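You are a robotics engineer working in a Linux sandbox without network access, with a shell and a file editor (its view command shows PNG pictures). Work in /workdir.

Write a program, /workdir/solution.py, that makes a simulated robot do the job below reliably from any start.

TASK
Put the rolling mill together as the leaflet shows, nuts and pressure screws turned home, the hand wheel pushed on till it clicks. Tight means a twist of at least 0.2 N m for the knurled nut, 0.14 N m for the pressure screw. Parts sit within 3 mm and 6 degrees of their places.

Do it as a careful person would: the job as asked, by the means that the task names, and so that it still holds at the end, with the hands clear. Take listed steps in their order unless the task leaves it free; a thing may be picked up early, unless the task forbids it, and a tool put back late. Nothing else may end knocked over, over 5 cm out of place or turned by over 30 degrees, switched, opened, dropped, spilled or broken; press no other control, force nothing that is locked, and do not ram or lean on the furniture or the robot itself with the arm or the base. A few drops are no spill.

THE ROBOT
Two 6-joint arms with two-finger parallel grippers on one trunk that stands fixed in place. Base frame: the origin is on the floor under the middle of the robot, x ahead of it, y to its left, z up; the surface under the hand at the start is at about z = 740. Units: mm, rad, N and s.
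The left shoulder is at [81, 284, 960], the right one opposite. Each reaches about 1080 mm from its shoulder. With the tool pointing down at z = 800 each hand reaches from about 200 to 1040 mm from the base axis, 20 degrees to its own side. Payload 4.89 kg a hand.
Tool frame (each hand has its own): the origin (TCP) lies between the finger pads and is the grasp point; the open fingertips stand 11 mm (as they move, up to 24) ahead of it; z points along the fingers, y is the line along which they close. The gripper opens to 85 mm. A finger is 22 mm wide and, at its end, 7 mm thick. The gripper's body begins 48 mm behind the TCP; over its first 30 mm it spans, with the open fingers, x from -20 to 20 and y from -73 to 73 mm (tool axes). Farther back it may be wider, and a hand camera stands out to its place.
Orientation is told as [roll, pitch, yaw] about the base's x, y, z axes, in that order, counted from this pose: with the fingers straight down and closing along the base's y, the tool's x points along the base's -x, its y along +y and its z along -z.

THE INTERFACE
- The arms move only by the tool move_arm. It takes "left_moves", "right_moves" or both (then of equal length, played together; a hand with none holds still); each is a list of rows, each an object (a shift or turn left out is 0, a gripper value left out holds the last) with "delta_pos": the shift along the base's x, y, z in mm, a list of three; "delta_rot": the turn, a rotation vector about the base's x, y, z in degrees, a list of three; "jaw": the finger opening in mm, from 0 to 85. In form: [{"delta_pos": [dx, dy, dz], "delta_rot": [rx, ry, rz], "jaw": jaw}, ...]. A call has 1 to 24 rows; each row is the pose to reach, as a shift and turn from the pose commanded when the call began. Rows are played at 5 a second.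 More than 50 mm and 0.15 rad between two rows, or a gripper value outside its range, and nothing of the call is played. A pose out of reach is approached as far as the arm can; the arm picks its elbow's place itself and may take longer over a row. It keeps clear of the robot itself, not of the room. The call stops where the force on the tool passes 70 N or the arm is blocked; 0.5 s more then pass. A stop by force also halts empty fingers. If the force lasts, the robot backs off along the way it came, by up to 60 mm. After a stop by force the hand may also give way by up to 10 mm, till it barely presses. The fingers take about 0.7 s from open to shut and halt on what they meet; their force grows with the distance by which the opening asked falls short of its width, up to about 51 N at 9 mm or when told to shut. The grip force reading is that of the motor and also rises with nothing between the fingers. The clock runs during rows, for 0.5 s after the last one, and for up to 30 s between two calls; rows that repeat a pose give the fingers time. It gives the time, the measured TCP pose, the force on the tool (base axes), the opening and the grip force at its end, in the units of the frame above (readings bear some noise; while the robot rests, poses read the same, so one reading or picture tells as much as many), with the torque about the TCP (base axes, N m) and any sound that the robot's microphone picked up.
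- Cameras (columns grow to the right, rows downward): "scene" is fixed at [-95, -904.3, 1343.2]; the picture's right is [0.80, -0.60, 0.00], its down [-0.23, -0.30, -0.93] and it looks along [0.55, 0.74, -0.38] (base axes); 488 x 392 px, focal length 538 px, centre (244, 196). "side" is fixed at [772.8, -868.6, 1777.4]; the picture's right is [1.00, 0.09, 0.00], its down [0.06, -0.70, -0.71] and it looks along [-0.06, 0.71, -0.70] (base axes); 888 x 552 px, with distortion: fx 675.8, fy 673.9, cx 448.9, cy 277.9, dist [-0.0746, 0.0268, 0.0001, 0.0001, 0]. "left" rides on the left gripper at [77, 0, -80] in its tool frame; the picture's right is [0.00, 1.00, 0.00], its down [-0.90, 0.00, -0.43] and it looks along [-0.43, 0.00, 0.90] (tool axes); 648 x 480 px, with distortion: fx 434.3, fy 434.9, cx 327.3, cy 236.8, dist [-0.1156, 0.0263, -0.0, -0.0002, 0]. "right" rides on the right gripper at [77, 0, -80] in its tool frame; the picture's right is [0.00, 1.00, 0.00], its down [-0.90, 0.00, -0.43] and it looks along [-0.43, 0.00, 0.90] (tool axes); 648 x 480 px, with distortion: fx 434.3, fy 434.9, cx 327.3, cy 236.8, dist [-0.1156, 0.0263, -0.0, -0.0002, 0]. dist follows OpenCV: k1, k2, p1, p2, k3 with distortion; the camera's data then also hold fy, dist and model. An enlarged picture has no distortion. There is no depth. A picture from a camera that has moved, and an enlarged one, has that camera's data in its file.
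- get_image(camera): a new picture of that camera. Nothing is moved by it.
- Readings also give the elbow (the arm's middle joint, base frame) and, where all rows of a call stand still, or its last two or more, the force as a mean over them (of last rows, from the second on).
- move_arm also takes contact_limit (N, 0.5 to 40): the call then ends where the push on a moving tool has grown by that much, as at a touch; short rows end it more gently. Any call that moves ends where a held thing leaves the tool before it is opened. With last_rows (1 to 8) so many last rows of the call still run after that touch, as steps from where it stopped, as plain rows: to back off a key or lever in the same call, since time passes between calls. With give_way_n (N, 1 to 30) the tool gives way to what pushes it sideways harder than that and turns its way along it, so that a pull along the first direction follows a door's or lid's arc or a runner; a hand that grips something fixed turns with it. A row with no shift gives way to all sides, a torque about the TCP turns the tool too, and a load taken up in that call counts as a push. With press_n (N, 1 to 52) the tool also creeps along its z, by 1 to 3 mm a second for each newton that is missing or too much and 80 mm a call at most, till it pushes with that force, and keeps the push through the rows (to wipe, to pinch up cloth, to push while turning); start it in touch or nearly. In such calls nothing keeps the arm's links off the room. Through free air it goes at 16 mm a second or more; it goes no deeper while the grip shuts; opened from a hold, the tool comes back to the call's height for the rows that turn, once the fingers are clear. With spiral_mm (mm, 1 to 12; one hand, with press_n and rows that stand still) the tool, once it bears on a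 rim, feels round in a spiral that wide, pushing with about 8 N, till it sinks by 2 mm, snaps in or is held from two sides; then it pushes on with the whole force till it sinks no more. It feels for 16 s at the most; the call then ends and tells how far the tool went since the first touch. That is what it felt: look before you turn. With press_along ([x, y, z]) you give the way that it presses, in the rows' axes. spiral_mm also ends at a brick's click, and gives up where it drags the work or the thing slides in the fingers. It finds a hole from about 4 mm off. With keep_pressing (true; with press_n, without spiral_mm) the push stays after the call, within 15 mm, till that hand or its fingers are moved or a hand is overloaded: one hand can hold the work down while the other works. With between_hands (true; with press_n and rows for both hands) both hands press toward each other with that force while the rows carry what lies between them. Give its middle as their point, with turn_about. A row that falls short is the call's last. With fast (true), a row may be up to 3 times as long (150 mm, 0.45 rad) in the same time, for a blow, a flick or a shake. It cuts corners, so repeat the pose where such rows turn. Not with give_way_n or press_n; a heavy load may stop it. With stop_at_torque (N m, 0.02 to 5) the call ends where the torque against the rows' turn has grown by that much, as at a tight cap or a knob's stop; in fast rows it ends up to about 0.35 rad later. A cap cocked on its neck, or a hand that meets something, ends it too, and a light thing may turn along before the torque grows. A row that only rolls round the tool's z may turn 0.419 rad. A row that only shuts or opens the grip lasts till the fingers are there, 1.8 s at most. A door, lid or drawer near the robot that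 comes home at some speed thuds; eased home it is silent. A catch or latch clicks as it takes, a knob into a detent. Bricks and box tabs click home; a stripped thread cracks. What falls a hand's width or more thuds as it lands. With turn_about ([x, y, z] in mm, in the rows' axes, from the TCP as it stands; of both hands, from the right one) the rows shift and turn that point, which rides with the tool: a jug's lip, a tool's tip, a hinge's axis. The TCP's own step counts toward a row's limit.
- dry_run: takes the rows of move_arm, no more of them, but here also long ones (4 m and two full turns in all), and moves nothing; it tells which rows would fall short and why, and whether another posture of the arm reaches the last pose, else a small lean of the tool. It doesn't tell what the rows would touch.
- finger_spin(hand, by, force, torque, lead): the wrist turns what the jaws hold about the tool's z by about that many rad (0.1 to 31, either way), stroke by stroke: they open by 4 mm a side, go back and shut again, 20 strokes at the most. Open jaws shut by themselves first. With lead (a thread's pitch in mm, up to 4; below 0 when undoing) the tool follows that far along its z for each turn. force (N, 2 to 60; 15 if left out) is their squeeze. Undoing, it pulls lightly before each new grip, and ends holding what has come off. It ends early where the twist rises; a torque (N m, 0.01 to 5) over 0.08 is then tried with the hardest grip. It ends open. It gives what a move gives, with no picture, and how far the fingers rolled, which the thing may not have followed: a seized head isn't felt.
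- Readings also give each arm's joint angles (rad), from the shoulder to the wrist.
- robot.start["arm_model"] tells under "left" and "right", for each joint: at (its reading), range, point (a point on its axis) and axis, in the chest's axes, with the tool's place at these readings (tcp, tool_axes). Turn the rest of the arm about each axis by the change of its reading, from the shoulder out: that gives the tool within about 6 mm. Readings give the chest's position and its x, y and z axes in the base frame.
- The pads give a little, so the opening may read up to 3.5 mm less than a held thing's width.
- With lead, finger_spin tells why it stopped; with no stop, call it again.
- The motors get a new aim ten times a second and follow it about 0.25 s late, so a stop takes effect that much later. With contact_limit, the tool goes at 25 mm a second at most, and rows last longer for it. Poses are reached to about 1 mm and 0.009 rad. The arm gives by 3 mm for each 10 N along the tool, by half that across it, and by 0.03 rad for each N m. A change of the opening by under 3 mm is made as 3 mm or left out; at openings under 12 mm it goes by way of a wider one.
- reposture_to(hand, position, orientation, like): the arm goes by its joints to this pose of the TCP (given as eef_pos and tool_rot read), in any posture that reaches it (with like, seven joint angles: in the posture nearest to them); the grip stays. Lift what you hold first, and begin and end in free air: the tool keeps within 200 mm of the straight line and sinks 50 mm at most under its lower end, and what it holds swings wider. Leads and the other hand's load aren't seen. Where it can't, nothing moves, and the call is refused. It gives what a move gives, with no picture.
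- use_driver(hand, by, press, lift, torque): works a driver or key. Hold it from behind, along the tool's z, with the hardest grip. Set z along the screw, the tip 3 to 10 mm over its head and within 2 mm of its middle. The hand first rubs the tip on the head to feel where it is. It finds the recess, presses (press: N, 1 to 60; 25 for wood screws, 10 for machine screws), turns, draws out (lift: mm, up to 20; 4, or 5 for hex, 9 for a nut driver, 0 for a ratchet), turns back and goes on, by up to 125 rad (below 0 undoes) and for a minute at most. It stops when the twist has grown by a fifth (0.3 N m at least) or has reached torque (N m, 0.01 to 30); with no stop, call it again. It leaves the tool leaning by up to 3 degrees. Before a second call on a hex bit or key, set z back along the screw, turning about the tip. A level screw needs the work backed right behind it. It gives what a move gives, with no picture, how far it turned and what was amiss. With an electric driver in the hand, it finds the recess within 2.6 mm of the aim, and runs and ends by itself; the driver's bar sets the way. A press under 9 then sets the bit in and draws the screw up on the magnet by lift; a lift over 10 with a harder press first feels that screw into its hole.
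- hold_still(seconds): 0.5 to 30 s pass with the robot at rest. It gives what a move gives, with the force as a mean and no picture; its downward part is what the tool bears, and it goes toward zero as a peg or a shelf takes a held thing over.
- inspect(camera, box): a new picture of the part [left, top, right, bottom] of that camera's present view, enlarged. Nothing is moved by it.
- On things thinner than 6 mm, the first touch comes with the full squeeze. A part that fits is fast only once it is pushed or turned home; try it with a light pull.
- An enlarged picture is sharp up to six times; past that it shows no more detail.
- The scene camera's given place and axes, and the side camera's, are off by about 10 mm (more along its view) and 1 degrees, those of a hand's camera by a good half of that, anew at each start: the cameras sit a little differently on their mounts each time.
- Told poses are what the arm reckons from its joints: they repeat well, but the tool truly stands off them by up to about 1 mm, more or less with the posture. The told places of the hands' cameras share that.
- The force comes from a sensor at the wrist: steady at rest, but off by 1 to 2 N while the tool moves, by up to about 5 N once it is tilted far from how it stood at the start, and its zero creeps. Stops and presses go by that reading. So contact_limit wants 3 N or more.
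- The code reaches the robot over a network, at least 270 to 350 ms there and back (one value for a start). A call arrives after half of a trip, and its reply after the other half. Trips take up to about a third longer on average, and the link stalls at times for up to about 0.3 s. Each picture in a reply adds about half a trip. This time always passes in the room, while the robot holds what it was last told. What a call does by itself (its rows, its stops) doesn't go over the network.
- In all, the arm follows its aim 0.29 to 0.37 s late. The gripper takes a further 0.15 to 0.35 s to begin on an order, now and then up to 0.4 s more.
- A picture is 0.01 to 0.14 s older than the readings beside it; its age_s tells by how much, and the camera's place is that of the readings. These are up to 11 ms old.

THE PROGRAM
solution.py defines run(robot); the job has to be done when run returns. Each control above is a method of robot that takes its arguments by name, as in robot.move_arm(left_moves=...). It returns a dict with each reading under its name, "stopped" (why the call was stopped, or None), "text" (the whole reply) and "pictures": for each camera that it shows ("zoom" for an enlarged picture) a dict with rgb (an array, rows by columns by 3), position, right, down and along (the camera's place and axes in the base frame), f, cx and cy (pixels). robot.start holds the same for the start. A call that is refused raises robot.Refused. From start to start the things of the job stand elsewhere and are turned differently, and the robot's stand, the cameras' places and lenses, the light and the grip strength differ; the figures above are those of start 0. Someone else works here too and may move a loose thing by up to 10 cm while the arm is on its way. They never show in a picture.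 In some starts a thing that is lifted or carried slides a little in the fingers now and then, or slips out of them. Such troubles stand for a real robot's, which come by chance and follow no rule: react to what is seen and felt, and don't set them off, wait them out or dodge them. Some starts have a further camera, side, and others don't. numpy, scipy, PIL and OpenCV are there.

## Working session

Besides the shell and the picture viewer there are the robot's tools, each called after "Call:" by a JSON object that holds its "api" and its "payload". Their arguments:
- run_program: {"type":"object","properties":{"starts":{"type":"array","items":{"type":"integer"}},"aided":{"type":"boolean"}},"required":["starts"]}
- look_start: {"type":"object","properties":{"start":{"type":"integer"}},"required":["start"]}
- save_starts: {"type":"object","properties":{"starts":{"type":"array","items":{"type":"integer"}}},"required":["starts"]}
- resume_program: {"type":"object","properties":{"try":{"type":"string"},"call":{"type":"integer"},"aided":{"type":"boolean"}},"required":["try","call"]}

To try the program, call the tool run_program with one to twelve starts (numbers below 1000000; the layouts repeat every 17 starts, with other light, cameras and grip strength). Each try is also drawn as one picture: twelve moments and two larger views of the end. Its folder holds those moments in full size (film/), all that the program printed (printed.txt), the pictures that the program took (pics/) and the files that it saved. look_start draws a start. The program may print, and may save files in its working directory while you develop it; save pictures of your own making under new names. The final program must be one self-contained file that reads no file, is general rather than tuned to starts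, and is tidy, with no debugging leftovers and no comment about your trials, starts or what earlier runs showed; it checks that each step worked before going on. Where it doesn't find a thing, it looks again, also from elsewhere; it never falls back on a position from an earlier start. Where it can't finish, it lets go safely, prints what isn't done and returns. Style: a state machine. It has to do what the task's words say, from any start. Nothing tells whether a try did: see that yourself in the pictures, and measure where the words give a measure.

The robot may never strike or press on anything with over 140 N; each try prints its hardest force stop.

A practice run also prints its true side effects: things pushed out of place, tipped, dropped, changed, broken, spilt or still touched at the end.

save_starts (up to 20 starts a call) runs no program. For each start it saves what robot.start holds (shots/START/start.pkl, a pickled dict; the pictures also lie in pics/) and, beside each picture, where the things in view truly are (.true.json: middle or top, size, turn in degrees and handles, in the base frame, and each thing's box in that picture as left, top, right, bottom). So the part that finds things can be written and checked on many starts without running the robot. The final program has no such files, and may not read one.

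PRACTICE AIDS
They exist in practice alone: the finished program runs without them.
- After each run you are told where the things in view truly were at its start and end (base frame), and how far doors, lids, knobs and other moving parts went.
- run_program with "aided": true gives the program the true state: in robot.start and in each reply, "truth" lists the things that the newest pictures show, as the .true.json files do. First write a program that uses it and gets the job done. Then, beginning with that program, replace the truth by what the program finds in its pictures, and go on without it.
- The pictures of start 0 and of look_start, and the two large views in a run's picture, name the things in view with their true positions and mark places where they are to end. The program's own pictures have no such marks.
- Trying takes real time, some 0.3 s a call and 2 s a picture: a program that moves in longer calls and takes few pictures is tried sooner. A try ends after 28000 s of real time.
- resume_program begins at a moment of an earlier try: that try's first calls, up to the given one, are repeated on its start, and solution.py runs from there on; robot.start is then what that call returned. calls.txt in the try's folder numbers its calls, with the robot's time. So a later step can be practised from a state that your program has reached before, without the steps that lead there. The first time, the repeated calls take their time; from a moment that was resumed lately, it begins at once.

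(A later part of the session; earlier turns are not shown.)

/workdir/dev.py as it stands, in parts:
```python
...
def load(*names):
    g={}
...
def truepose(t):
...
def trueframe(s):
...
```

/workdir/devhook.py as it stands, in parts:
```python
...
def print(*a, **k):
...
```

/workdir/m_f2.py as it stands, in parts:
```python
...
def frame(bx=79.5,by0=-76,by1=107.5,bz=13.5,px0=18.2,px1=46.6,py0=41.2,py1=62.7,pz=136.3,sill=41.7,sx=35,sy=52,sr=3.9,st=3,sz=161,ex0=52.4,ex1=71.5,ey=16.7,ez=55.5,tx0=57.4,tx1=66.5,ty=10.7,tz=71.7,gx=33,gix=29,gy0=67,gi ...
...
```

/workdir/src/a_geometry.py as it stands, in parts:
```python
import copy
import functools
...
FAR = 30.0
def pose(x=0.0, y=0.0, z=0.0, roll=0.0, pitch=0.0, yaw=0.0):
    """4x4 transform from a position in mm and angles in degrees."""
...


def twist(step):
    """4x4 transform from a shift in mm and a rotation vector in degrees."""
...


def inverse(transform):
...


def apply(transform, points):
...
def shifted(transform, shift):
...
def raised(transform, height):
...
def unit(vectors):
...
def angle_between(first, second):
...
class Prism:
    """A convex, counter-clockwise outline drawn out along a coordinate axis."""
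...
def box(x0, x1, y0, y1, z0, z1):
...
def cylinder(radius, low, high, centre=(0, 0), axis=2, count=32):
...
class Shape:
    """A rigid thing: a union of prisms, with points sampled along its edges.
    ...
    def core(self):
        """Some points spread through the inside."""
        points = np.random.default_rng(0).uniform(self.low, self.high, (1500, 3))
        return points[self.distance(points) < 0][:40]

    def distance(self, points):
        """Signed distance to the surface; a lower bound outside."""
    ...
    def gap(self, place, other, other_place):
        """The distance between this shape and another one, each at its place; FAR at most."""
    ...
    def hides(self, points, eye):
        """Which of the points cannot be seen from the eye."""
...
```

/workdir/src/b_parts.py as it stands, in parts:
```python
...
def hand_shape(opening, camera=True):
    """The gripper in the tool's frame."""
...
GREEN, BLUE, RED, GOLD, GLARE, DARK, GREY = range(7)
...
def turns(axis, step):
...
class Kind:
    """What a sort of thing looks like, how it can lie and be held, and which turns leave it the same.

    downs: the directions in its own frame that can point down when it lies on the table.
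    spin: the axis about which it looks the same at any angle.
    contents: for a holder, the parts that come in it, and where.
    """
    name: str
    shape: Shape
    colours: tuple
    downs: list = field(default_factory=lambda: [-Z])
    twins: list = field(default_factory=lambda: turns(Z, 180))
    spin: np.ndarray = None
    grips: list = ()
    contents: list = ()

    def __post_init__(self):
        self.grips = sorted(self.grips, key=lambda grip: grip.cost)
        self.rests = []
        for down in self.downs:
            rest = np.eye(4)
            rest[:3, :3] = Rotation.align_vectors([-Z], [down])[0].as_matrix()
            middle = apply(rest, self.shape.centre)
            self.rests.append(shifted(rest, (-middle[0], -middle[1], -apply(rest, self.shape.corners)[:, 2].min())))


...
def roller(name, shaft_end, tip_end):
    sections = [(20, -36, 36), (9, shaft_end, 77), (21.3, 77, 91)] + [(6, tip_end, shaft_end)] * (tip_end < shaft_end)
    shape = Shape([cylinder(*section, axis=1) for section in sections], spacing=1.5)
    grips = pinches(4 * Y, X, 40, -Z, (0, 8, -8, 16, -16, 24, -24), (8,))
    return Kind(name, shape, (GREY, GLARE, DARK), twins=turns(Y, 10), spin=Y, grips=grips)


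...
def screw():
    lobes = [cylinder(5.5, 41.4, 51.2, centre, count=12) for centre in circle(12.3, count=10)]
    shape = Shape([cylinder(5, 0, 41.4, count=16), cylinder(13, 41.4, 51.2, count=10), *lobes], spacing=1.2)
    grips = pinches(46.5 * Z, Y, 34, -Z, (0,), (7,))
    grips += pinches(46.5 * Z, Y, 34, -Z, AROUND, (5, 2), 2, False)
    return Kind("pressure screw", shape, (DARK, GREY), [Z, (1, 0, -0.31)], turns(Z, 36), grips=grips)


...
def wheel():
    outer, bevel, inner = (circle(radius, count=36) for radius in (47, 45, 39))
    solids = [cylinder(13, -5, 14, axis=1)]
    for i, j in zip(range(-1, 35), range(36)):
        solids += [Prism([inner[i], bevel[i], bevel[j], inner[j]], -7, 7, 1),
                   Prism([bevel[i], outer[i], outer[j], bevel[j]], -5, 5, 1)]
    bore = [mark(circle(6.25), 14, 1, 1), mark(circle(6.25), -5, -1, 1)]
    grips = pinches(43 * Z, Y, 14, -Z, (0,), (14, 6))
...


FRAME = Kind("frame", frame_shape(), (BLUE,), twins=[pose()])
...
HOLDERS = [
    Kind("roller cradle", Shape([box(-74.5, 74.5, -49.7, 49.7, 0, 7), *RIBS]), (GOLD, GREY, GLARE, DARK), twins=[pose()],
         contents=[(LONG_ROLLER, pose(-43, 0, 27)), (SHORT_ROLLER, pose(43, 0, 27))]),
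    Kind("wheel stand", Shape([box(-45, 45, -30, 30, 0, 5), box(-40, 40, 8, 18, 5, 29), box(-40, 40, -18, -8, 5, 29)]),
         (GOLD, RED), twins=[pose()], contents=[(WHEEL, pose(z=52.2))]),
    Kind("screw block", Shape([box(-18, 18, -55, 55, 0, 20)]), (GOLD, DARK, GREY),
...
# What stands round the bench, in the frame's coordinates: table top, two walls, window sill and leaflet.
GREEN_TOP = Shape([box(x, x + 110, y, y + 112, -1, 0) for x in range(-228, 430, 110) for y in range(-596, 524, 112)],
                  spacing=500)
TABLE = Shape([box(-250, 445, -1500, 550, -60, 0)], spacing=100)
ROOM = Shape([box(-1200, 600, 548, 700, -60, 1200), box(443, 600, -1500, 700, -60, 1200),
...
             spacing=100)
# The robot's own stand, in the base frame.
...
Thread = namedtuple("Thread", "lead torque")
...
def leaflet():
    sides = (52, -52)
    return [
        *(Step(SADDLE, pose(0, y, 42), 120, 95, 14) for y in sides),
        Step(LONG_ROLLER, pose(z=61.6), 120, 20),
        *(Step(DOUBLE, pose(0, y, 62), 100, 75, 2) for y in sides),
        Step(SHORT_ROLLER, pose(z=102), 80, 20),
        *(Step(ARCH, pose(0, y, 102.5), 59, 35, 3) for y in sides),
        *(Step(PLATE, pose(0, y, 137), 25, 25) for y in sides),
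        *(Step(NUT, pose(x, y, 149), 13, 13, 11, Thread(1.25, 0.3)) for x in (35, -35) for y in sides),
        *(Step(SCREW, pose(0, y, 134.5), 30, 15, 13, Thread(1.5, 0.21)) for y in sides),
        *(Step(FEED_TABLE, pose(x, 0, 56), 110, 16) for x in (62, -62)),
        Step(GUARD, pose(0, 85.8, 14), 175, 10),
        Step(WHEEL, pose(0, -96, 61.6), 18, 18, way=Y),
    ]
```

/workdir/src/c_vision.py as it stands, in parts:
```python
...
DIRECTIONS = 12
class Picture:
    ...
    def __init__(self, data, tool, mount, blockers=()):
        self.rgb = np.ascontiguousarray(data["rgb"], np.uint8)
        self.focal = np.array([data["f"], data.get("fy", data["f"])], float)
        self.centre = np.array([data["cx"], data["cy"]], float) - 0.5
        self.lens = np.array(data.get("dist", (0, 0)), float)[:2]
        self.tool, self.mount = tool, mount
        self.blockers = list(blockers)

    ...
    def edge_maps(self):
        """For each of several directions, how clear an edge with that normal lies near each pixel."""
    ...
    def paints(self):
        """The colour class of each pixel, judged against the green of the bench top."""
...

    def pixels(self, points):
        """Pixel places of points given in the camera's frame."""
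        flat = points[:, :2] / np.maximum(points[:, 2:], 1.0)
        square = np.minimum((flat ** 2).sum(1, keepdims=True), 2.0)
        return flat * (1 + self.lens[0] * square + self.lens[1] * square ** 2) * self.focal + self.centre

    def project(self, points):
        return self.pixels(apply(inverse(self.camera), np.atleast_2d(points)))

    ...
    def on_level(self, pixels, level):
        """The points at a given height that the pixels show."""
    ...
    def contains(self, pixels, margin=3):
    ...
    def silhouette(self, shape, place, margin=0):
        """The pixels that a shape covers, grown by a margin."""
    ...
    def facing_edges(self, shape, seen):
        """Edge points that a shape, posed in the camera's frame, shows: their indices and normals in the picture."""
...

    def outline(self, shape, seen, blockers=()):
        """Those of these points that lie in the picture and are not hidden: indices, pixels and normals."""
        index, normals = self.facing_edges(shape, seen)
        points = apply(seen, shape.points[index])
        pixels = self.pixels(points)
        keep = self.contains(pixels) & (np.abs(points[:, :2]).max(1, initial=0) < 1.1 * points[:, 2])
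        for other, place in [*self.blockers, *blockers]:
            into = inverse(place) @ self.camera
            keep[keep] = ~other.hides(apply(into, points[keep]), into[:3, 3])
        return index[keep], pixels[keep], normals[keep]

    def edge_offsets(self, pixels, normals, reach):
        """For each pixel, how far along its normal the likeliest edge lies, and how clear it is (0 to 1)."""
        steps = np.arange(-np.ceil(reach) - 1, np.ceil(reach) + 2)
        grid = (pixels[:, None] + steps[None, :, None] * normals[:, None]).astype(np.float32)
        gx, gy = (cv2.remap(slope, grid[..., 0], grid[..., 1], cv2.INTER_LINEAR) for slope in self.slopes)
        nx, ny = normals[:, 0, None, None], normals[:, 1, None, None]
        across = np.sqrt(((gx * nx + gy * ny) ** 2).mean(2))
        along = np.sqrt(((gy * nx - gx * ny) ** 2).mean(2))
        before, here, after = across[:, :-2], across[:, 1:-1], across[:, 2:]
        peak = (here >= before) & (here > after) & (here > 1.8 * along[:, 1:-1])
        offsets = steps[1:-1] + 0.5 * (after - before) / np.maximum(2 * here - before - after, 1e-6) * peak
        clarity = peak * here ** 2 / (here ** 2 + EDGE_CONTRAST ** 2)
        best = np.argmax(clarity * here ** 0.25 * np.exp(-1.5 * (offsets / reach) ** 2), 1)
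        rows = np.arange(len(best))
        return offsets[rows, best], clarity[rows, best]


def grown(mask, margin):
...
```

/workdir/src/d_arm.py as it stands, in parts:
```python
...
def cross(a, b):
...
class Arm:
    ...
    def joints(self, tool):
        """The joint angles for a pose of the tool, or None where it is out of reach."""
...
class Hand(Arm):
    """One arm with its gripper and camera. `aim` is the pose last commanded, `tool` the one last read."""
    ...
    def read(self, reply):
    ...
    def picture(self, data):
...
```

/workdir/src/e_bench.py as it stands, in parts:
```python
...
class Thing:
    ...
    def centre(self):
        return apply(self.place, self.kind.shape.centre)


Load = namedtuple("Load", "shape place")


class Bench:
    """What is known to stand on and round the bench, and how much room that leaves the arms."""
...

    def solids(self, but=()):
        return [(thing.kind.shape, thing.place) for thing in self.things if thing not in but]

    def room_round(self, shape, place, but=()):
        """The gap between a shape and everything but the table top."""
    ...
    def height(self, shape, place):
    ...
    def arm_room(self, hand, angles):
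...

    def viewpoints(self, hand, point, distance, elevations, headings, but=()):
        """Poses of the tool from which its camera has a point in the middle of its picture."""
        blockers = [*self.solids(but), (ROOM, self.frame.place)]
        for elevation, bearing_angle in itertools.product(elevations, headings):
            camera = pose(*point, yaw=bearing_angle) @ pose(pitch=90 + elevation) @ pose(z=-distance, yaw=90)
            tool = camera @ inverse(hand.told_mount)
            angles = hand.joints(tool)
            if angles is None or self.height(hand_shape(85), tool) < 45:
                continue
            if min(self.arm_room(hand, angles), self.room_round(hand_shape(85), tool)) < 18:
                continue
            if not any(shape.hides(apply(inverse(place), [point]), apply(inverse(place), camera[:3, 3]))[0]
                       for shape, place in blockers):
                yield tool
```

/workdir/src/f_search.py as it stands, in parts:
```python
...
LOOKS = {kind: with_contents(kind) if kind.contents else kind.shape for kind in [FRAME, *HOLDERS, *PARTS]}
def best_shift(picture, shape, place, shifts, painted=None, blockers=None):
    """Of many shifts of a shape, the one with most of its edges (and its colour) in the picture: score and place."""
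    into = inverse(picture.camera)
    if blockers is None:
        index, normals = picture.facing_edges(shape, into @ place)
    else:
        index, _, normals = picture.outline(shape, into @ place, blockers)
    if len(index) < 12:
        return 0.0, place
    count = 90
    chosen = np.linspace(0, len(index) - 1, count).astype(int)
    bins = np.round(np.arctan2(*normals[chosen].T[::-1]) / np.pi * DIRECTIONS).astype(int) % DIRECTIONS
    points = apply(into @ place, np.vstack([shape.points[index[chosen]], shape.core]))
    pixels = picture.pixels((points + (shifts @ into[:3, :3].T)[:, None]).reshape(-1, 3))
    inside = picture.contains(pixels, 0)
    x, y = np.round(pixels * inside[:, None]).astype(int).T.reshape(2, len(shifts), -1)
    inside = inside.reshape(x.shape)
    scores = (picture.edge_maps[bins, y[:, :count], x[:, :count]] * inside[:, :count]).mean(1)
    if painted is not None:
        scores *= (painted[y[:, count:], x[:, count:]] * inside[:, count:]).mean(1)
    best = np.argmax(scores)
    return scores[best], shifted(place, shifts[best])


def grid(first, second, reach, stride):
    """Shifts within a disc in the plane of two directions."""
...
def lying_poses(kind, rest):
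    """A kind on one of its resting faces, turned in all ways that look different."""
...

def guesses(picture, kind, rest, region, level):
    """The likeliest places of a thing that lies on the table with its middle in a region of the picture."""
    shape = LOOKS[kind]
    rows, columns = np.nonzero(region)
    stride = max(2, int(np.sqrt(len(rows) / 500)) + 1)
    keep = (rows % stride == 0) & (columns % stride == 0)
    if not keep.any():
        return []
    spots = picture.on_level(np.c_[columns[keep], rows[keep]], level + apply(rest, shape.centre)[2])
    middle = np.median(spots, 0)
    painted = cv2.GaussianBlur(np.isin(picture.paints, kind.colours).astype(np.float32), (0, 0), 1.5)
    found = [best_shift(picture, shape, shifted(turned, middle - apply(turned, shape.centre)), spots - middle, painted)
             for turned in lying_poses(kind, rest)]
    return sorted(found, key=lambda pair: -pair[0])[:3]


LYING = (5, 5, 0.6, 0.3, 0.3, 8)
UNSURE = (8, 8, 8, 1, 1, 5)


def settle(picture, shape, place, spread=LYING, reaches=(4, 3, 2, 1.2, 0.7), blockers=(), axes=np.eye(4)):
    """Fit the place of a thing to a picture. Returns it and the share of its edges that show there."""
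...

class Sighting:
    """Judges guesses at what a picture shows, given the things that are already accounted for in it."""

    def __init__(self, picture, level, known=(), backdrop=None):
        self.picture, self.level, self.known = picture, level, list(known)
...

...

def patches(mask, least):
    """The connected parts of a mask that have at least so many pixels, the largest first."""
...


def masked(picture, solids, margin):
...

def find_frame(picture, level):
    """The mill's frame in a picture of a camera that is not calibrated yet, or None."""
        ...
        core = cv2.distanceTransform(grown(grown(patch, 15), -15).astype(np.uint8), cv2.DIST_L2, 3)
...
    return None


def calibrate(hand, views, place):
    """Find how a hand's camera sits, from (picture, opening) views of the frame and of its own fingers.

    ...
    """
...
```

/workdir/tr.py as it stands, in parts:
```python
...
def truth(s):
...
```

View /workdir/view/a.png

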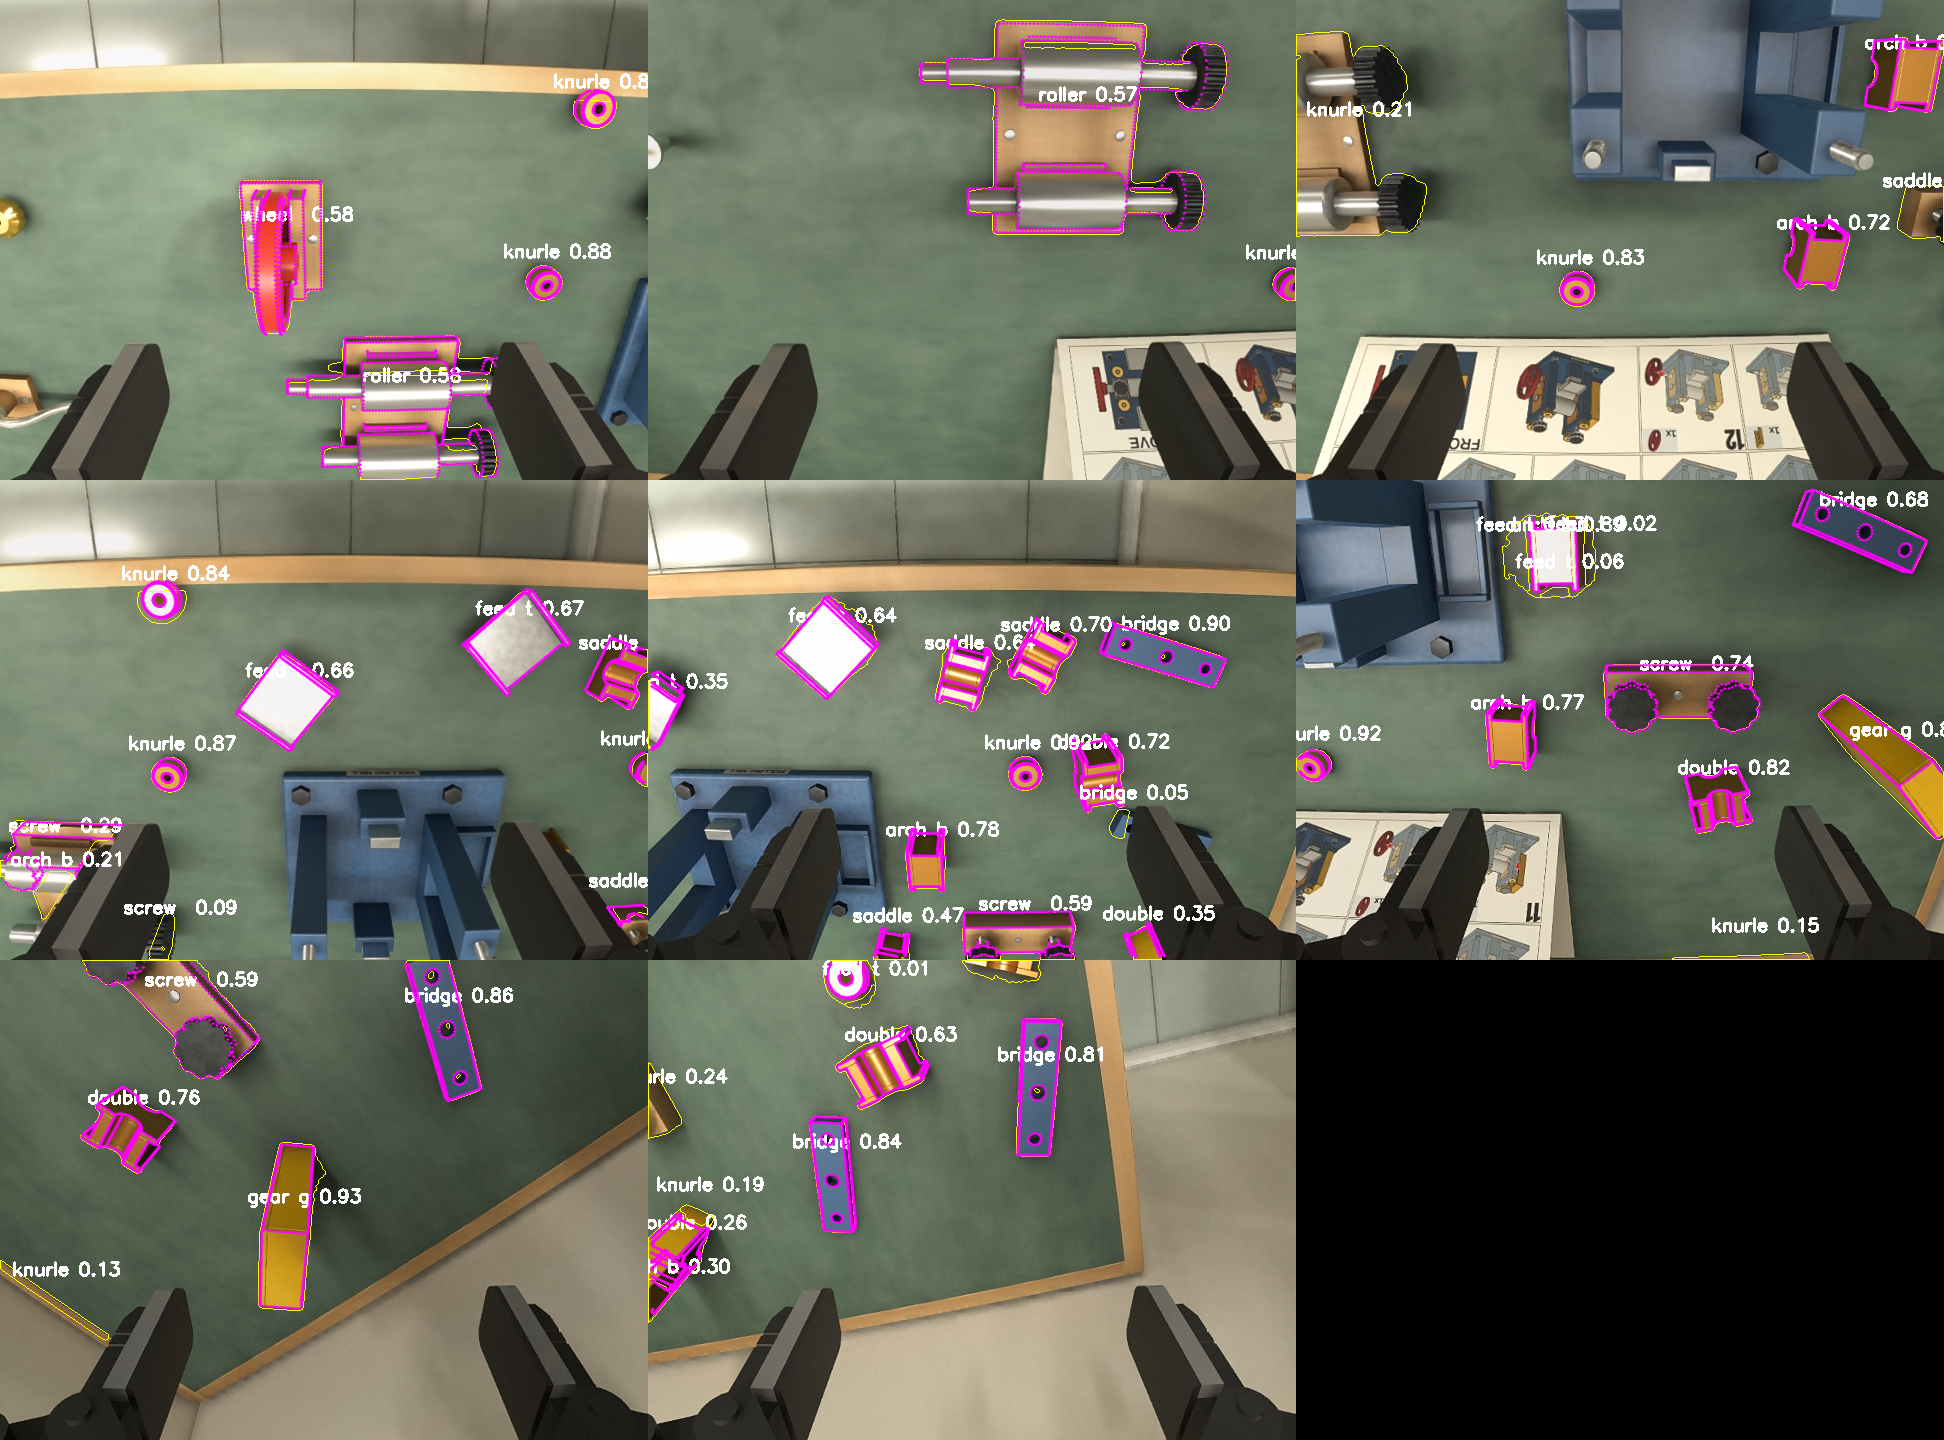

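```bash
cd /workdir && python3 - <<'E'
s=open('src/a_geometry.py').read()
s=s.replace('''(1500, 3))
        return points[self.distance(points) < 0][:40]''','''(2000, 3))
        return points[self.distance(points) < -0.5][:120]''')
open('src/a_geometry.py','w').write(s)

s=open('src/c_vision.py').read()
a=s.index('    def pixels(self'); b=s.index('    def project(')
s=s[:a]+'''    def bent(self, x, y, z):
        """Columns and rows of points whose coordinates in the camera's frame are given."""
        depth = np.maximum(z, 1.0)
        x, y = x / depth, y / depth
        square = np.minimum(x * x + y * y, 2.0)
        gain = 1 + square * (self.lens[0] + self.lens[1] * square)
        return x * gain * self.focal[0] + self.centre[0], y * gain * self.focal[1] + self.centre[1]

    def pixels(self, points):
        return np.stack(self.bent(*points.T), 1)

'''+s[b:]
s=s.replace('''        self.focal = np.array([data["f"], data.get("fy", data["f"])], float)
        self.centre = np.array([data["cx"], data["cy"]], float) - 0.5
        self.lens = np.array(data.get("dist", (0, 0)), float)[:2]''','''        self.focal = np.array([data["f"], data.get("fy", data["f"])], np.float32)
        self.centre = np.array([data["cx"], data["cy"]], np.float32) - 0.5
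        self.lens = np.array(data.get("dist", (0, 0)), np.float32)[:2]''')
a=s.index('    def outline(self'); b=s.index('    def edge_offsets')
s=s[:a]+'''    def shows(self, points, blockers=()):
        """Which of the points, given in the camera's frame, lie in the picture and are not hidden."""
        keep = self.contains(self.pixels(points)) & (np.abs(points[:, :2]).max(1, initial=0) < 1.1 * points[:, 2])
        for other, place in [*self.blockers, *blockers]:
            into = inverse(place) @ self.camera
            keep[keep] = ~other.hides(apply(into, points[keep]), into[:3, 3])
        return keep

    def outline(self, shape, seen, blockers=()):
        """The edge points of a shape that show in the picture: indices, pixels and normals."""
        index, normals = self.facing_edges(shape, seen)
        points = apply(seen, shape.points[index])
        keep = self.shows(points, blockers)
        return index[keep], self.pixels(points[keep]), normals[keep]

'''+s[b:]
open('src/c_vision.py','w').write(s)

s=open('src/b_parts.py').read()
s=s.replace('''    contents: for a holder''','''    stand: its pose over the table when it stands in its holder.
    contents: for a holder''')
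s=s.replace('''    contents: list = ()
''','''    stand: np.ndarray = None
    contents: list = ()
''')
s=s.replace("twins=turns(Y, 10), spin=Y, grips=grips)","twins=turns(Y, 10), spin=Y, grips=grips, stand=pose(z=27))")
s=s.replace("turns(Z, 36), grips=grips)","turns(Z, 36), grips=grips, stand=pose())")
s=s.replace('''    return Kind("hand wheel", Shape(solids, bore, spacing=1.5), (RED,), [-Y, Y], turns(Y, 10), Y, grips)''','''    return Kind("hand wheel", Shape(solids, bore, spacing=1.5), (RED,), [-Y, Y], turns(Y, 10), Y, grips, pose(z=52.2))''')
s=s.replace("GREEN_TOP = Shape([box(x, x + 110, y, y + 112, -1, 0) for x in range(-228, 430, 110) for y in range(-596, 524, 112)],","GREEN_TOP = Shape([box(x, x + 106, y, y + 112, -1, 0) for x in range(-228, 408, 106) for y in range(-596, 524, 112)],")
s=s.replace('''ROOM = Shape([box(-1200, 600, 548, 700, -60, 1200), box(443, 600, -1500, 700, -60, 1200),
              box(-1200, -360, 490, 560, 250, 305), Prism([(0, 230), (0, 445), (268, 445), (268, 378)], -285, 150, 1)],
             spacing=100)''','''LEAFLET = Shape([Prism([(0, 230), (0, 445), (268, 445), (268, 378)], -285, 150, 1)], spacing=100)
ROOM = Shape([box(-1200, 600, 548, 700, -60, 1200), box(443, 600, -1500, 700, -60, 1200),
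              box(-1200, -360, 490, 560, 250, 305), *LEAFLET.prisms], spacing=100)''')
s=s.replace("Thread(1.25, 0.3)) for","Thread(1.25, 0.3)) for").replace("13, 13, 11, Thread","13, 13, thread=Thread").replace("30, 15, 13, Thread","30, 15, thread=Thread")
open('src/b_parts.py','w').write(s)

s=open('src/f_search.py').read()
a=s.index('    count = 90'); b=s.index('    best = np.argmax(scores)')
s=s[:a]+'''    count = 90
    chosen = np.linspace(0, len(index) - 1, count).astype(int)
    bins = np.round(np.arctan2(*normals[chosen].T[::-1]) / np.pi * DIRECTIONS).astype(int) % DIRECTIONS
    points = apply(into @ place, np.vstack([shape.points[index[chosen]], shape.core[:30]])).astype(np.float32)
    x, y = picture.bent(*(points.T[:, None] + (into[:3, :3] @ shifts.T).astype(np.float32)[:, :, None]))
    rows, columns = picture.rgb.shape[:2]
    inside = (x > 0) & (x < columns - 1) & (y > 0) & (y < rows - 1)
    at = ((y + 0.5).astype(np.int32) * columns + (x + 0.5).astype(np.int32)) * inside
    scores = (picture.edge_maps.take(at[:, :count] + bins * rows * columns) * inside[:, :count]).mean(1)
    if painted is not None:
        scores *= (painted.take(at[:, count:]) * inside[:, count:]).mean(1)
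'''+s[b:]
a=s.index('class Sighting'); b=s.index('def patches')
s=s[:a]+'''SURE = 0.5


class Sighting:
    """Judges guesses at what a picture shows, given the things that are already accounted for."""

    def __init__(self, picture, level, things=(), backdrop=None):
        self.picture, self.level = picture, level
        self.backdrop = masked(picture, picture.blockers, 3) | (False if backdrop is None else backdrop)
        self.masks = {}
        for thing in things:
            self.account_for(thing)

    def account_for(self, thing):
        self.masks[thing] = self.picture.silhouette(thing.kind.shape, thing.place, 4)

    def explained(self, but=None):
        return np.any([self.backdrop, *(mask for thing, mask in self.masks.items() if thing is not but)], 0)

    def blockers(self, but=None):
        return [(thing.kind.shape, thing.place) for thing, mask in self.masks.items() if thing is not but and mask.any()]

    def colour_match(self, kind, place, but=None):
        """The share of a thing that should show at a place, and the share of that which has its colour."""
        points = apply(inverse(self.picture.camera) @ place, LOOKS[kind].core)
        shown = self.picture.shows(points, self.blockers(but))
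        if not shown.any():
            return 0.0, 0.0
        x, y = np.round(self.picture.pixels(points[shown])).astype(int).T
        return shown.mean(), np.isin(self.picture.paints[y, x], kind.colours).mean()

    def judge(self, kind, place, spread=LYING, but=None):
        """The thing fitted near a place, with a score from 0 to 1 for how well it explains the picture there."""
        place, support = settle(self.picture, LOOKS[kind], place, spread, blockers=self.blockers(but))
        shown, match = self.colour_match(kind, place, but)
        covered = self.picture.silhouette(LOOKS[kind], place)
        ring = grown(covered, 6) & ~grown(covered, 3)
        spill = (np.isin(self.picture.paints, kind.colours) & ~self.explained(but))[ring].sum() / max(ring.sum(), 1)
        return Thing(kind, place, score=support * min(1.0, 1.1 * match) * (1 - 0.8 * spill) * min(1.0, 0.35 + shown))

    def identify(self, kinds, patch, upright=False, spread=LYING):
        """The thing that best explains a patch of the picture, or None."""
        rough = []
        for kind in kinds:
            painted = patch & np.isin(self.picture.paints, kind.colours)
            rests = kind.rests if kind.stand is None else [kind.stand, *kind.rests]
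            for rest in rests[:1] if upright else rests:
                if painted.sum() > 0.15 * patch.sum():
                    found = guesses(self.picture, kind, rest, painted, self.level)
                    rough += [(score, kind, place) for score, place in found]
        rough.sort(key=lambda entry: -entry[0])
        things = [self.judge(kind, place, spread) for score, kind, place in rough[:8] if score > 0.6 * rough[0][0]]
        return max(things, key=lambda thing: thing.score, default=None)

    def discover(self, kinds, upright):
        """Things of these kinds among what is not accounted for, and the spots that stay unexplained."""
        eye = self.picture.camera[:3, 3]
        least = 200 * (self.picture.focal[0] / max(eye[2] - self.level, 150)) ** 2 * 0.6
        queue = patches((self.picture.paints != GREEN) & ~self.explained(), least)
        found, spots = [], []
        while queue:
            patch = queue.pop(0)
            thing = self.identify(kinds, patch, upright)
            if thing is None or thing.score < SURE or any(thing.overlaps(other) for other in self.masks):
                spots.append(self.picture.on_level(np.argwhere(patch).mean(0)[::-1], self.level + 10)[0])
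                continue
            new = [Thing(kind, thing.place @ place, score=thing.score) for kind, place in thing.kind.contents]
            thing.loose = not new
            for one in [thing, *new]:
                self.account_for(one)
                found.append(one)
            queue += [rest for rest in patches(patch & ~self.explained(), least) if rest.sum() < 0.9 * patch.sum()]
        return found, spots


'''+s[b:]
a=s.index('def guesses'); b=s.index('LYING = ')
s=s[:a]+'''def guesses(picture, kind, rest, region, level):
    """The likeliest places of a thing that lies on the table with its middle in a region of the picture."""
    shape = LOOKS[kind]
    rows, columns = np.nonzero(grown(region, 2))
    stride = max(2, int(np.sqrt(len(rows) / 500)) + 1)
    keep = (rows % stride == 0) & (columns % stride == 0)
    if not keep.any():
        return []
    spots = picture.on_level(np.c_[columns[keep], rows[keep]], level + apply(rest, shape.centre)[2])
    middle = np.median(spots, 0)
    places = [shifted(turned, middle - apply(turned, shape.centre)) for turned in lying_poses(kind, rest)]
    if min(picture.silhouette(shape, place).sum() for place in places[::len(places) // 3 + 1]) > 2.5 * region.sum():
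        return []
    painted = cv2.GaussianBlur(np.isin(picture.paints, kind.colours).astype(np.float32), (0, 0), 1.5)
    found = [best_shift(picture, shape, place, spots - middle, painted) for place in places]
    return sorted(found, key=lambda pair: -pair[0])[:3]


'''+s[b:]
s=s.replace('''        return Sighting(picture, level).identify([FRAME], core > 0.45 * core.max(), spread=UNSURE)
''','''        sighting = Sighting(picture, level)
        found = [best_shift(picture, FRAME.shape, shifted(turned, middle), grid(X, Y, 45, 3))
                 for turned in lying_poses(FRAME, pose())]
        found.sort(key=lambda pair: -pair[0])
        return max((sighting.judge(FRAME, place, UNSURE) for _, place in found[:6]), key=lambda thing: thing.score)
''')
a=s.index('def find_frame'); b=s.index('def calibrate')
s=s[:a]+'''def find_frame(picture, spot):
    """The mill's frame near a spot on the table, in a picture of a camera that is not calibrated yet."""
    found = [best_shift(picture, FRAME.shape, shifted(turned, spot), grid(X, Y, 54, 3))
             for turned in lying_poses(FRAME, pose())]
    found.sort(key=lambda pair: -pair[0])
    sighting = Sighting(picture, spot[2])
    return max((sighting.judge(FRAME, place, UNSURE) for _, place in found[:6]), key=lambda thing: thing.score)


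'''+s[b:]
open('src/f_search.py','w').write(s)

s=open('src/e_bench.py').read()
s=s.replace('''        return apply(self.place, self.kind.shape.centre)
''','''        return apply(self.place, self.kind.shape.centre)

    def overlaps(self, other):
        inside = apply(inverse(other.place) @ self.place, self.kind.shape.core)
        return (other.kind.shape.distance(inside) < 0).mean() > 0.15
''')
a=s.index('    def viewpoints')
s=s[:a]+'''    def viewpoints(self, hand, point, distance, elevation, bearing_angle, but=()):
        """Poses of the tool from which its camera sees a point, those nearest to a wished direction first."""
        blockers = [*self.solids(but), (LEAFLET, self.frame.place)]
        changes = sorted(itertools.product(range(-48, 49, 8), range(-180, 180, 15), (0, 0.25, -0.2)),
                         key=lambda change: abs(change[0]) + 0.5 * abs(change[1]) + 80 * abs(change[2]))
        for rise, swing, stretch in changes:
            if not 30 <= elevation + rise <= 90:
                continue
            camera = (pose(*point, yaw=bearing_angle + swing) @ pose(pitch=90 + elevation + rise)
                      @ pose(z=-distance * (1 + stretch), yaw=90))
            tool = camera @ inverse(hand.told_mount)
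            angles = hand.joints(tool)
            if angles is None or self.height(hand_shape(85), tool) < 45:
                continue
            if min(self.arm_room(hand, angles), self.room_round(hand_shape(85), tool)) < 18:
                continue
            if not any(shape.hides(apply(inverse(place), [point]), apply(inverse(place), camera[:3, 3]))[0]
                       for shape, place in blockers):
                yield tool
'''
open('src/e_bench.py','w').write(s)
E
cat > src/g_plan.py <<'E'


# ---------------------------------------------------------------- planning

# `pick` is the tool's pose for taking the thing; `goal` is a place on the table, or None for the seat in the mill.
Plan = namedtuple("Plan", "hand thing grip pick goal")
# The tool's pose with the part in its seat, the part's turn and lean there, and how far before that it is let go.
Seating = namedtuple("Seating", "cost tool turn drop")
Pick = namedtuple("Pick", "cost tool")

STAND_OFF = 60.0


def spread_for(width):
    """The opening with which the fingers come down round a part."""
    return min(85, round(width + 14))


def effort(tool, angles):
    """How unhandy a posture is: a tilted tool, a stretched arm, a wrist near the end of its turn."""
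    return (angle_between(tool[:3, 2], -Z) / 12 + 6 * max(0.0, 0.6 - angles[2]) + 0.2 * abs(angles[5])
            + 2 * max(0.0, abs(angles[5]) - 2.5))


@functools.cache
def clears_own_part(kind, grip):
    return hand_shape(round(grip.width + 6)).gap(grip.tool, kind.shape, np.eye(4)) > 1.5


@functools.cache
def usable_rests(kind, grip):
    """The resting faces on which a part can be taken or put down with a grip, on a bare table."""
    hand = hand_shape(round(grip.width))
    return {index for index, rest in enumerate(kind.rests) for tool in (rest @ twin @ grip.tool for twin in kind.twins)
            if tool[2, 2] < -0.45 and apply(tool, hand.corners)[:, 2].min() > 2} if clears_own_part(kind, grip) else set()


class Planner:
    """Chooses the arm and the grip for a step, with a stop on the table where no single grip will do."""

    def __init__(self, bench, step):
        self.bench, self.step = bench, step
        self.way = bench.frame.place[:3, :3] @ step.way
        self.seatings = {}

    def handiest(self, hand, options, extra_cost):
        """The cheapest of (tool, payload) options, where extra_cost(tool) gives a further cost and result, or None."""
        reachable = [(effort(tool, angles), tool, payload) for tool, payload in options
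                     if tool[2, 2] < -0.3 and (angles := hand.joints(tool)) is not None]
        best = None
        for cost, tool, payload in sorted(reachable, key=lambda option: option[0]):
            if best is not None and cost >= best[0] - 0.2:
                break
            found = extra_cost(tool)
            if found is not None and (best is None or cost + found[0] < best[0]):
                best = cost + found[0], tool, payload, found[1]
        return best

    def room(self, hand, tools, opening, margin, but=()):
        """The least gap round the gripper over some poses; None if that is too small or the arm can't take them."""
        least = FAR
        for tool in tools:
            angles = hand.joints(tool)
            if angles is None or self.bench.arm_room(hand, angles) < 3 * margin:
                return None
            least = min(least, self.bench.room_round(hand_shape(round(opening)), tool, but))
            if least < margin:
                return None
        return least

    def pick(self, hand, thing, grip, margin=3.0, twins=None):
        """The best pose of the tool for a grip on a thing, or None."""
        def crowding(tool):
            if self.bench.height(hand_shape(round(grip.width)), tool) < 0.65 * margin:
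                return None
            ways = [tool, tool @ pose(z=-STAND_OFF), tool @ pose(z=-20), raised(tool, 40)]
            room = self.room(hand, ways, spread_for(grip.width), margin, [thing])
            return None if room is None else (0.3 * max(0.0, 8 - room), None)

        if not clears_own_part(thing.kind, grip):
            return None
        options = [(thing.place @ twin @ grip.tool, None) for twin in twins or thing.kind.twins]
        best = self.handiest(hand, options, crowding)
        return best and Pick(*best[:2])

    def seating(self, hand, held, width, margin=2.0):
        """The best way to bring a part, held at a place in the tool's frame, to its seat, or None."""
        step, seat = self.step, self.bench.frame.place @ self.step.seat

        def crowding(tool):
            backs = np.linspace(step.slack, step.entry + 10, int(step.entry / 20) + 2)
            room = self.room(hand, [shifted(tool, -back * self.way) for back in backs], width + 8, margin)
            if room is None:
                return None
            drop = step.slack
            while drop > 0 and self.room(hand, [shifted(tool, (1 - drop) * self.way)], width + 8, margin):
                drop -= 1
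            return 0.3 * max(0.0, 8 - room) + 0.1 * drop, drop

        side = inverse(seat)[:3, :3] @ unit(np.cross(Z, hand.base - seat[:3, 3]))
        for lean in (0, 1, 2, 3, 4) if step.thread else (0,):
            tipped = pose(z=step.rim) @ twist(np.r_[0, 0, 0, lean * side]) @ pose(z=-step.rim)
            options = [(seat @ tipped @ twin @ inverse(held), tipped @ twin) for twin in step.kind.twins]
            best = self.handiest(hand, options, crowding)
            if best:
                return Seating(best[0] + 3 * lean, *best[1:])
        return None

    def seating_for(self, hand, grip):
        if (hand, grip) not in self.seatings:
            fit = grip.firm and clears_own_part(self.step.kind, grip)
            self.seatings[hand, grip] = self.seating(hand, inverse(grip.tool), grip.width) if fit else None
        return self.seatings[hand, grip]

    def direct(self, things):
        """The cheapest plan that takes one of the things straight to its seat, or None."""
        best, least = None, np.inf
        for grip, hand, thing in itertools.product(self.step.kind.grips, self.bench.hands, things):
            if grip.cost >= least - 0.5:
                break
            seating = self.seating_for(hand, grip)
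            pick = seating and grip.cost + seating.cost < least - 0.3 and self.pick(hand, thing, grip)
            if pick and grip.cost + seating.cost + pick.cost < least:
                best, least = Plan(hand, thing, grip, pick.tool, None), grip.cost + seating.cost + pick.cost
        return best

    def regrips_needed(self):
        """For each resting face, how many stops on the table it takes till a grip can fit the part."""
        kind = self.step.kind
        needed = {}
        for grip in kind.grips:
            if not usable_rests(kind, grip) <= needed.keys() and any(self.seating_for(hand, grip) for hand in self.bench.hands):
                needed.update(dict.fromkeys(usable_rests(kind, grip), 0))
        for count in (1, 2, 3):
            known = set(needed)
            for grip in kind.grips:
                if usable_rests(kind, grip) & known:
                    needed.update(dict.fromkeys(usable_rests(kind, grip) - known, count))
        return needed

    def free_spots(self, hand, thing):
        """Bare spots on the table, the best for a hand to work at first."""
        radius = thing.kind.shape.radius + 22
        clearing = Shape([cylinder(radius, 1, 60, count=10)], spacing=10)
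        spots = apply(self.bench.frame.place, [(x, y, 0) for x in np.linspace(radius - 235, 160, 9)
                                               for y in range(-480, 421, 30)])
        shared = np.array([560, hand.sign * 90, self.bench.level])
        for spot in sorted(spots, key=lambda spot: np.linalg.norm(spot - shared)):
            place = pose(*spot)
            if (self.bench.room_round(clearing, place, [thing]) > 0
                    and FRAME.shape.gap(self.bench.frame.place, clearing, place) > 15):
                yield spot

    def set_down(self, hand, thing, grip, rest, final):
        """A place on the table, on a resting face, where a hand can leave a thing that it holds, or None."""
        others = [other for other in self.bench.things if other is not thing]
        for spot in itertools.islice(self.free_spots(hand, thing), 0, 30, 3):
            options = []
            for yaw in range(0, 360, 15):
                places = [pose(*spot, yaw=yaw) @ rest @ twin for twin in thing.kind.twins]
                place = min(places, key=lambda place: (place @ grip.tool)[2, 2])
                options.append((place @ grip.tool, place))

            def onward(tool):
                there = Thing(thing.kind, tool @ inverse(grip.tool))
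                with self.bench.supposing([*others, there]):
                    fine = self.pick(hand, there, grip, twins=[pose()]) and (not final or self.direct([there]))
                return (0, None) if fine else None

            best = self.handiest(hand, options, onward)
            if best:
                return best[2]
        return None

    def relay(self, things):
        """A plan that brings one of the things nearer to a pose from which it can be fitted, or None."""
        kind, needed = self.step.kind, self.regrips_needed()
        for count in sorted(set(needed.values())):
            for grip, hand, thing in itertools.product(kind.grips, self.bench.hands, things):
                rests = [index for index in usable_rests(kind, grip) if needed.get(index) == count]
                pick = rests and self.pick(hand, thing, grip)
                for index in rests if pick else ():
                    goal = self.set_down(hand, thing, grip, kind.rests[index], count == 0)
                    if goal is not None:
                        return Plan(hand, thing, grip, pick.tool, goal)
        return None

    def plan(self, things):
        return self.direct(things) or self.relay(things)
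E
python3 - <<'E'
s=open('/workdir/src/e_bench.py').read()
s=s.replace('''    def solids(self''','''    @contextlib.contextmanager
    def supposing(self, things):
        actual, self.things = self.things, things
        try:
            yield
        finally:
            self.things = actual

    def solids(self''')
open('/workdir/src/e_bench.py','w').write(s)
s=open('/workdir/src/a_geometry.py').read()
s=s.replace('import copy','import contextlib\nimport copy')
open('/workdir/src/a_geometry.py','w').write(s)
E
cat > t7.py <<'E'
from dev import *
import time
class R: pass
def world(s):
    r=R(); r.start=pickle.load(open(f'shots/{s}/start.pkl','rb'))
    H=[Hand(r,x) for x in ('left','right')]; F=trueframe(s); b=Bench(F,H)
    for t in truth(s):
        k,T=truepose(t)
        if 'roller' not in k.name: T[2,3]=740; b.things.append(Thing(k,T))
    for k,T in zip(HOLDERS,(pose(50,-284),pose(-123,-384),pose(104.5,240))):
        b.things.append(Thing(k,F@T,False)); b.things+=[Thing(c,F@T@q) for c,q in k.contents]
    return b
def tilt(T): return round(angle_between(T[:3,2],-Z))
if __name__=='__main__':
  for s in map(int,sys.argv[1:]):
    b=world(s); out=[]; t00=time.time()
    for step in leaflet():
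        for k in range(4):
            things=[t for t in b.things if t.loose and t.kind is step.kind]
            if not things: b.things.append(Thing(step.kind,b.frame.place@step.seat,False)); out.append('(none)'); break
            t0=time.time(); P_=Planner(b,step); pl=P_.plan(things); dt=time.time()-t0
            if pl is None: out.append(f'FAIL {step.kind.name} {[t.centre.round() for t in things]}'); things[0].place=b.frame.place@step.seat; things[0].loose=False; break
            txt=f'{step.kind.name[:4]}:{pl.hand.side[0]}{tilt(pl.pick)}'
            if pl.goal is not None: pl.thing.place=pl.goal; out.append(txt+f'>RELAY{pl.goal[:2,3].round()}({dt:.0f}s)'); continue
            se=P_.seating_for(pl.hand,pl.grip)
            out.append(txt+f'/{tilt(se.tool)}'+(f'd{se.drop:.0f}' if se.drop else '')+(f'({dt:.0f}s)' if dt>3 else ''))
            pl.thing.place=b.frame.place@step.seat; pl.thing.loose=False; break
    print(s,' '.join(out),round(time.time()-t00),flush=True)
E
export OMP_NUM_THREADS=1 OPENBLAS_NUM_THREADS=1; (timeout 550 python3 t7.py 0 1 2 3 4 5 6 7 8 > o1.txt 2>&1 &) ; timeout 550 python3 t7.py 9 10 11 12 13 14 15 16 > o2.txt 2>&1; sleep 5; cat o1.txt o2.txt
```

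```text
0 sadd:l0/0d13 sadd:l0/0d13 long:r0/0 doub:l0/0 doub:l0/0 shor:r0/0 arch:l0/0d1 arch:l30/30d2 brid:l0/0 brid:r5/5 knur:l0/0 knur:l0/0 knur:r0/0 (none) pres:l0/0 pres:l0/0 feed:l0/0 feed:l0/0 gear:l10/10 hand:r0/60 11
1 sadd:l0/0d13 sadd:l0/0d13 long:r8/13 doub:l0/0 doub:l0/0 shor:r10/20 arch:l0/0d1 arch:l0/0 brid:l0/0 FAIL bridge plate [array([681., 567., 746.])] knur:l0/0 knur:l5>RELAY[651. 100.](2s) knur:l0/3 knur:r30>RELAY[651. -80.](0s) knur:l0/0 (none) pres:l0/0 pres:l0/0 FAIL feed table [array([755., -70., 756.]), array([ 738., -156.,  756.])] feed:l0/0 gear:l0/0 hand:r0/60 9
2 sadd:l0/0d13 sadd:l0/0d13 long:r8/8 doub:l0/0 doub:l15>RELAY[621. 100.](1s) doub:l0/0 shor:r0/10 arch:l0/0d1 arch:l0/0 brid:l10/10 FAIL bridge plate [array([794., 566., 746.])] knur:l0/0 knur:r0/3 knur:r10>RELAY[601. -80.](1s) knur:l0/0 (none) pres:l0/0 pres:l0/0 feed:l0/0 feed:r0/0 gear:l0/0 hand:r0/60 10
3 sadd:l0/0d13 sadd:l15>RELAY[710. 100.](1s) sadd:l0/0d13 long:l0/0 doub:l0/0 doub:l0/0 shor:l0/0 arch:l0/0d1 arch:l0/0 brid:l5/5 FAIL bridge plate [array([627., 573., 746.])] knur:l0/0 knur:l0/0 knur:l0/0 (none) pres:l0/0 pres:l0/0 feed:l0/0 feed:l0/0 gear:l0/0 hand:l0/60 13
4 sadd:l0/0d13 sadd:l0/0d13 long:r0/0 doub:l0/0 doub:r40>RELAY[ 571. -100.](2s) doub:l0/0 shor:r0/0 arch:l0/0d1 arch:l0/0 brid:l5/5 FAIL bridge plate [array([575., 523., 746.])] knur:l0/0 knur:l0/0 knur:r0/0 (none) pres:l0/0 pres:l0/0 feed:l0/0 feed:l0/0 gear:l0/0 hand:r0/60 13
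5 sadd:l0/0d13 sadd:l0/0d13 long:l0/0 doub:l0/0 doub:l0/0 shor:l0/0 arch:l0/0d1 arch:l0/0 brid:l0/0 brid:l0/0 knur:l0/0 knur:l0/0 knur:l0/0 (none) pres:l0/0 pres:l0/0 feed:l0/0 feed:l0/0 gear:l0/0 hand:l0/60 9
6 sadd:l0/0d13 sadd:l0/0d13 long:l0/0 doub:l0/0 doub:l0/0 shor:r0/0 arch:l0/0d1 arch:l15/15d1(3s) brid:l5/5 brid:l15/15 knur:l0/0 knur:l0/0 knur:l0/0 (none) pres:l0/0 pres:l0/0 feed:l0/0 feed:r0/0 gear:l0/0 hand:l0/60 17
7 sadd:l0/0d13 sadd:l0/0d13 long:r0/0 doub:l0/0 doub:l10/10 shor:r0/0 arch:l0/0d1 arch:l5/5 brid:l0/0 FAIL bridge plate [array([782., 575., 746.])] knur:l0/0 knur:l0/0 knur:l5>RELAY[551. 100.](1s) knur:l0/0 (none) pres:l0/0 pres:l0/0 feed:l0/0 feed:r15>RELAY[577. -80.](6s) feed:l0/0 gear:l0/0 hand:r0/60 18
9 sadd:l0/0d13 sadd:l0/0d13 long:r8/13 doub:l30>RELAY[671.  70.](1s) doub:l0/0 FAIL double bearing [array([639., 579., 760.])] shor:r10/20 arch:l0/0d1 arch:l30>RELAY[668.  70.](2s) arch:l0/0 FAIL bridge plate [array([953., 493., 746.]), array([804., 553., 746.])] FAIL bridge plate [array([804., 553., 746.])] knur:l0/0 knur:l0/3 knur:l0/0 (none) pres:l0/0 pres:l0/0 FAIL feed table [array([733., 147., 756.]), array([ 733., -113.,  756.])] feed:l0/0 gear:l0/0 hand:r0/60 13
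10 sadd:l0/0d13 sadd:l0/0d13 long:l0/0 doub:r0/0 doub:l10/10 shor:l0/0 arch:l0/0d1 arch:l0/0 brid:l10/10 brid:l20/20 knur:l0/0 knur:l0/0 knur:l0/0 (none) pres:l0/0 pres:l0/0 feed:l0/0 feed:l0/0 gear:l0/0 hand:l0/60 11
11 sadd:l0/0d13 sadd:l0/0d13 long:r0/0 doub:l0/0 doub:r0/0 shor:r0/0 arch:l0/0d1 arch:l0/0 brid:l0/0 brid:l10/10 knur:l0/0 knur:l5>RELAY[601.  80.](1s) knur:l0/0 knur:l5>RELAY[601.  80.](1s) knur:l0/0 (none) pres:l0/0 pres:l0/0 feed:l5/5 feed:r0/0 gear:l0/0 hand:r0/60 10
12 sadd:l0/0d13 sadd:l0/0d13 long:l0/0 doub:l0/0 doub:l0/0 shor:r0/0 arch:l0/0d1 arch:l0/0 brid:l0/0 brid:l20/20 knur:l0/0 knur:l0/0 knur:l0/0 (none) pres:l0/0 pres:l0/0 feed:l0/0 feed:r0/0 gear:l0/0 hand:l0/60 12
13 sadd:l0/0d13 sadd:l15>RELAY[566. 190.](1s) sadd:l0/0d13 long:r0/0 doub:l0/0 doub:l0/0 shor:r0/0 arch:l0/0d1 arch:l0/0 brid:l0/0 brid:l30/30 knur:l0/0 knur:r0/0 knur:l5>RELAY[551. 100.](1s) knur:l0/0 (none) pres:l0/0 pres:l0/0 feed:l0/0 feed:l0/0 gear:l0/0 hand:r0/60 12
14 sadd:l0/0d13 sadd:l0/0d13 long:l0/0 doub:l0/0 doub:l0/0 shor:l0/0 arch:l0/0d1 arch:l0/0 brid:l0/0 brid:l0/0 knur:l0/0 knur:l0/0 knur:l0/0 (none) pres:l0/0 pres:l0/0 feed:l0/0 feed:l0/0 gear:l5/5 hand:l0/60 10
15 sadd:l0/0d13 sadd:l0/0d13 long:r0/0 doub:l0/0 doub:l0/0 shor:r0/0 arch:l0/0d1 arch:l40/40d3 brid:l15/15 brid:l20/20 knur:l0/0 knur:l0/0 knur:l0/0 (none) pres:l0/0 pres:l0/0 feed:l0/0 feed:l0/0 gear:l5>RELAY[603. -50.](1s) gear:l0/0 hand:r0/60 13
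16 sadd:l0/0d13 sadd:l0/0d13 long:l10/0 doub:l0/0 doub:l0/0 shor:r0/20 arch:l0/0d1 arch:l15>RELAY[618.  90.](2s) arch:l0/0 brid:l0/0 brid:l0/0 knur:l0/0 knur:l0/0 knur:l10>RELAY[601.  90.](1s) knur:l0/0 (none) pres:l0/0 pres:l0/0 feed:l0/0 feed:r15/15(6s) gear:l30>RELAY[653.   0.](1s) gear:l0/0 hand:r0/60 15
```

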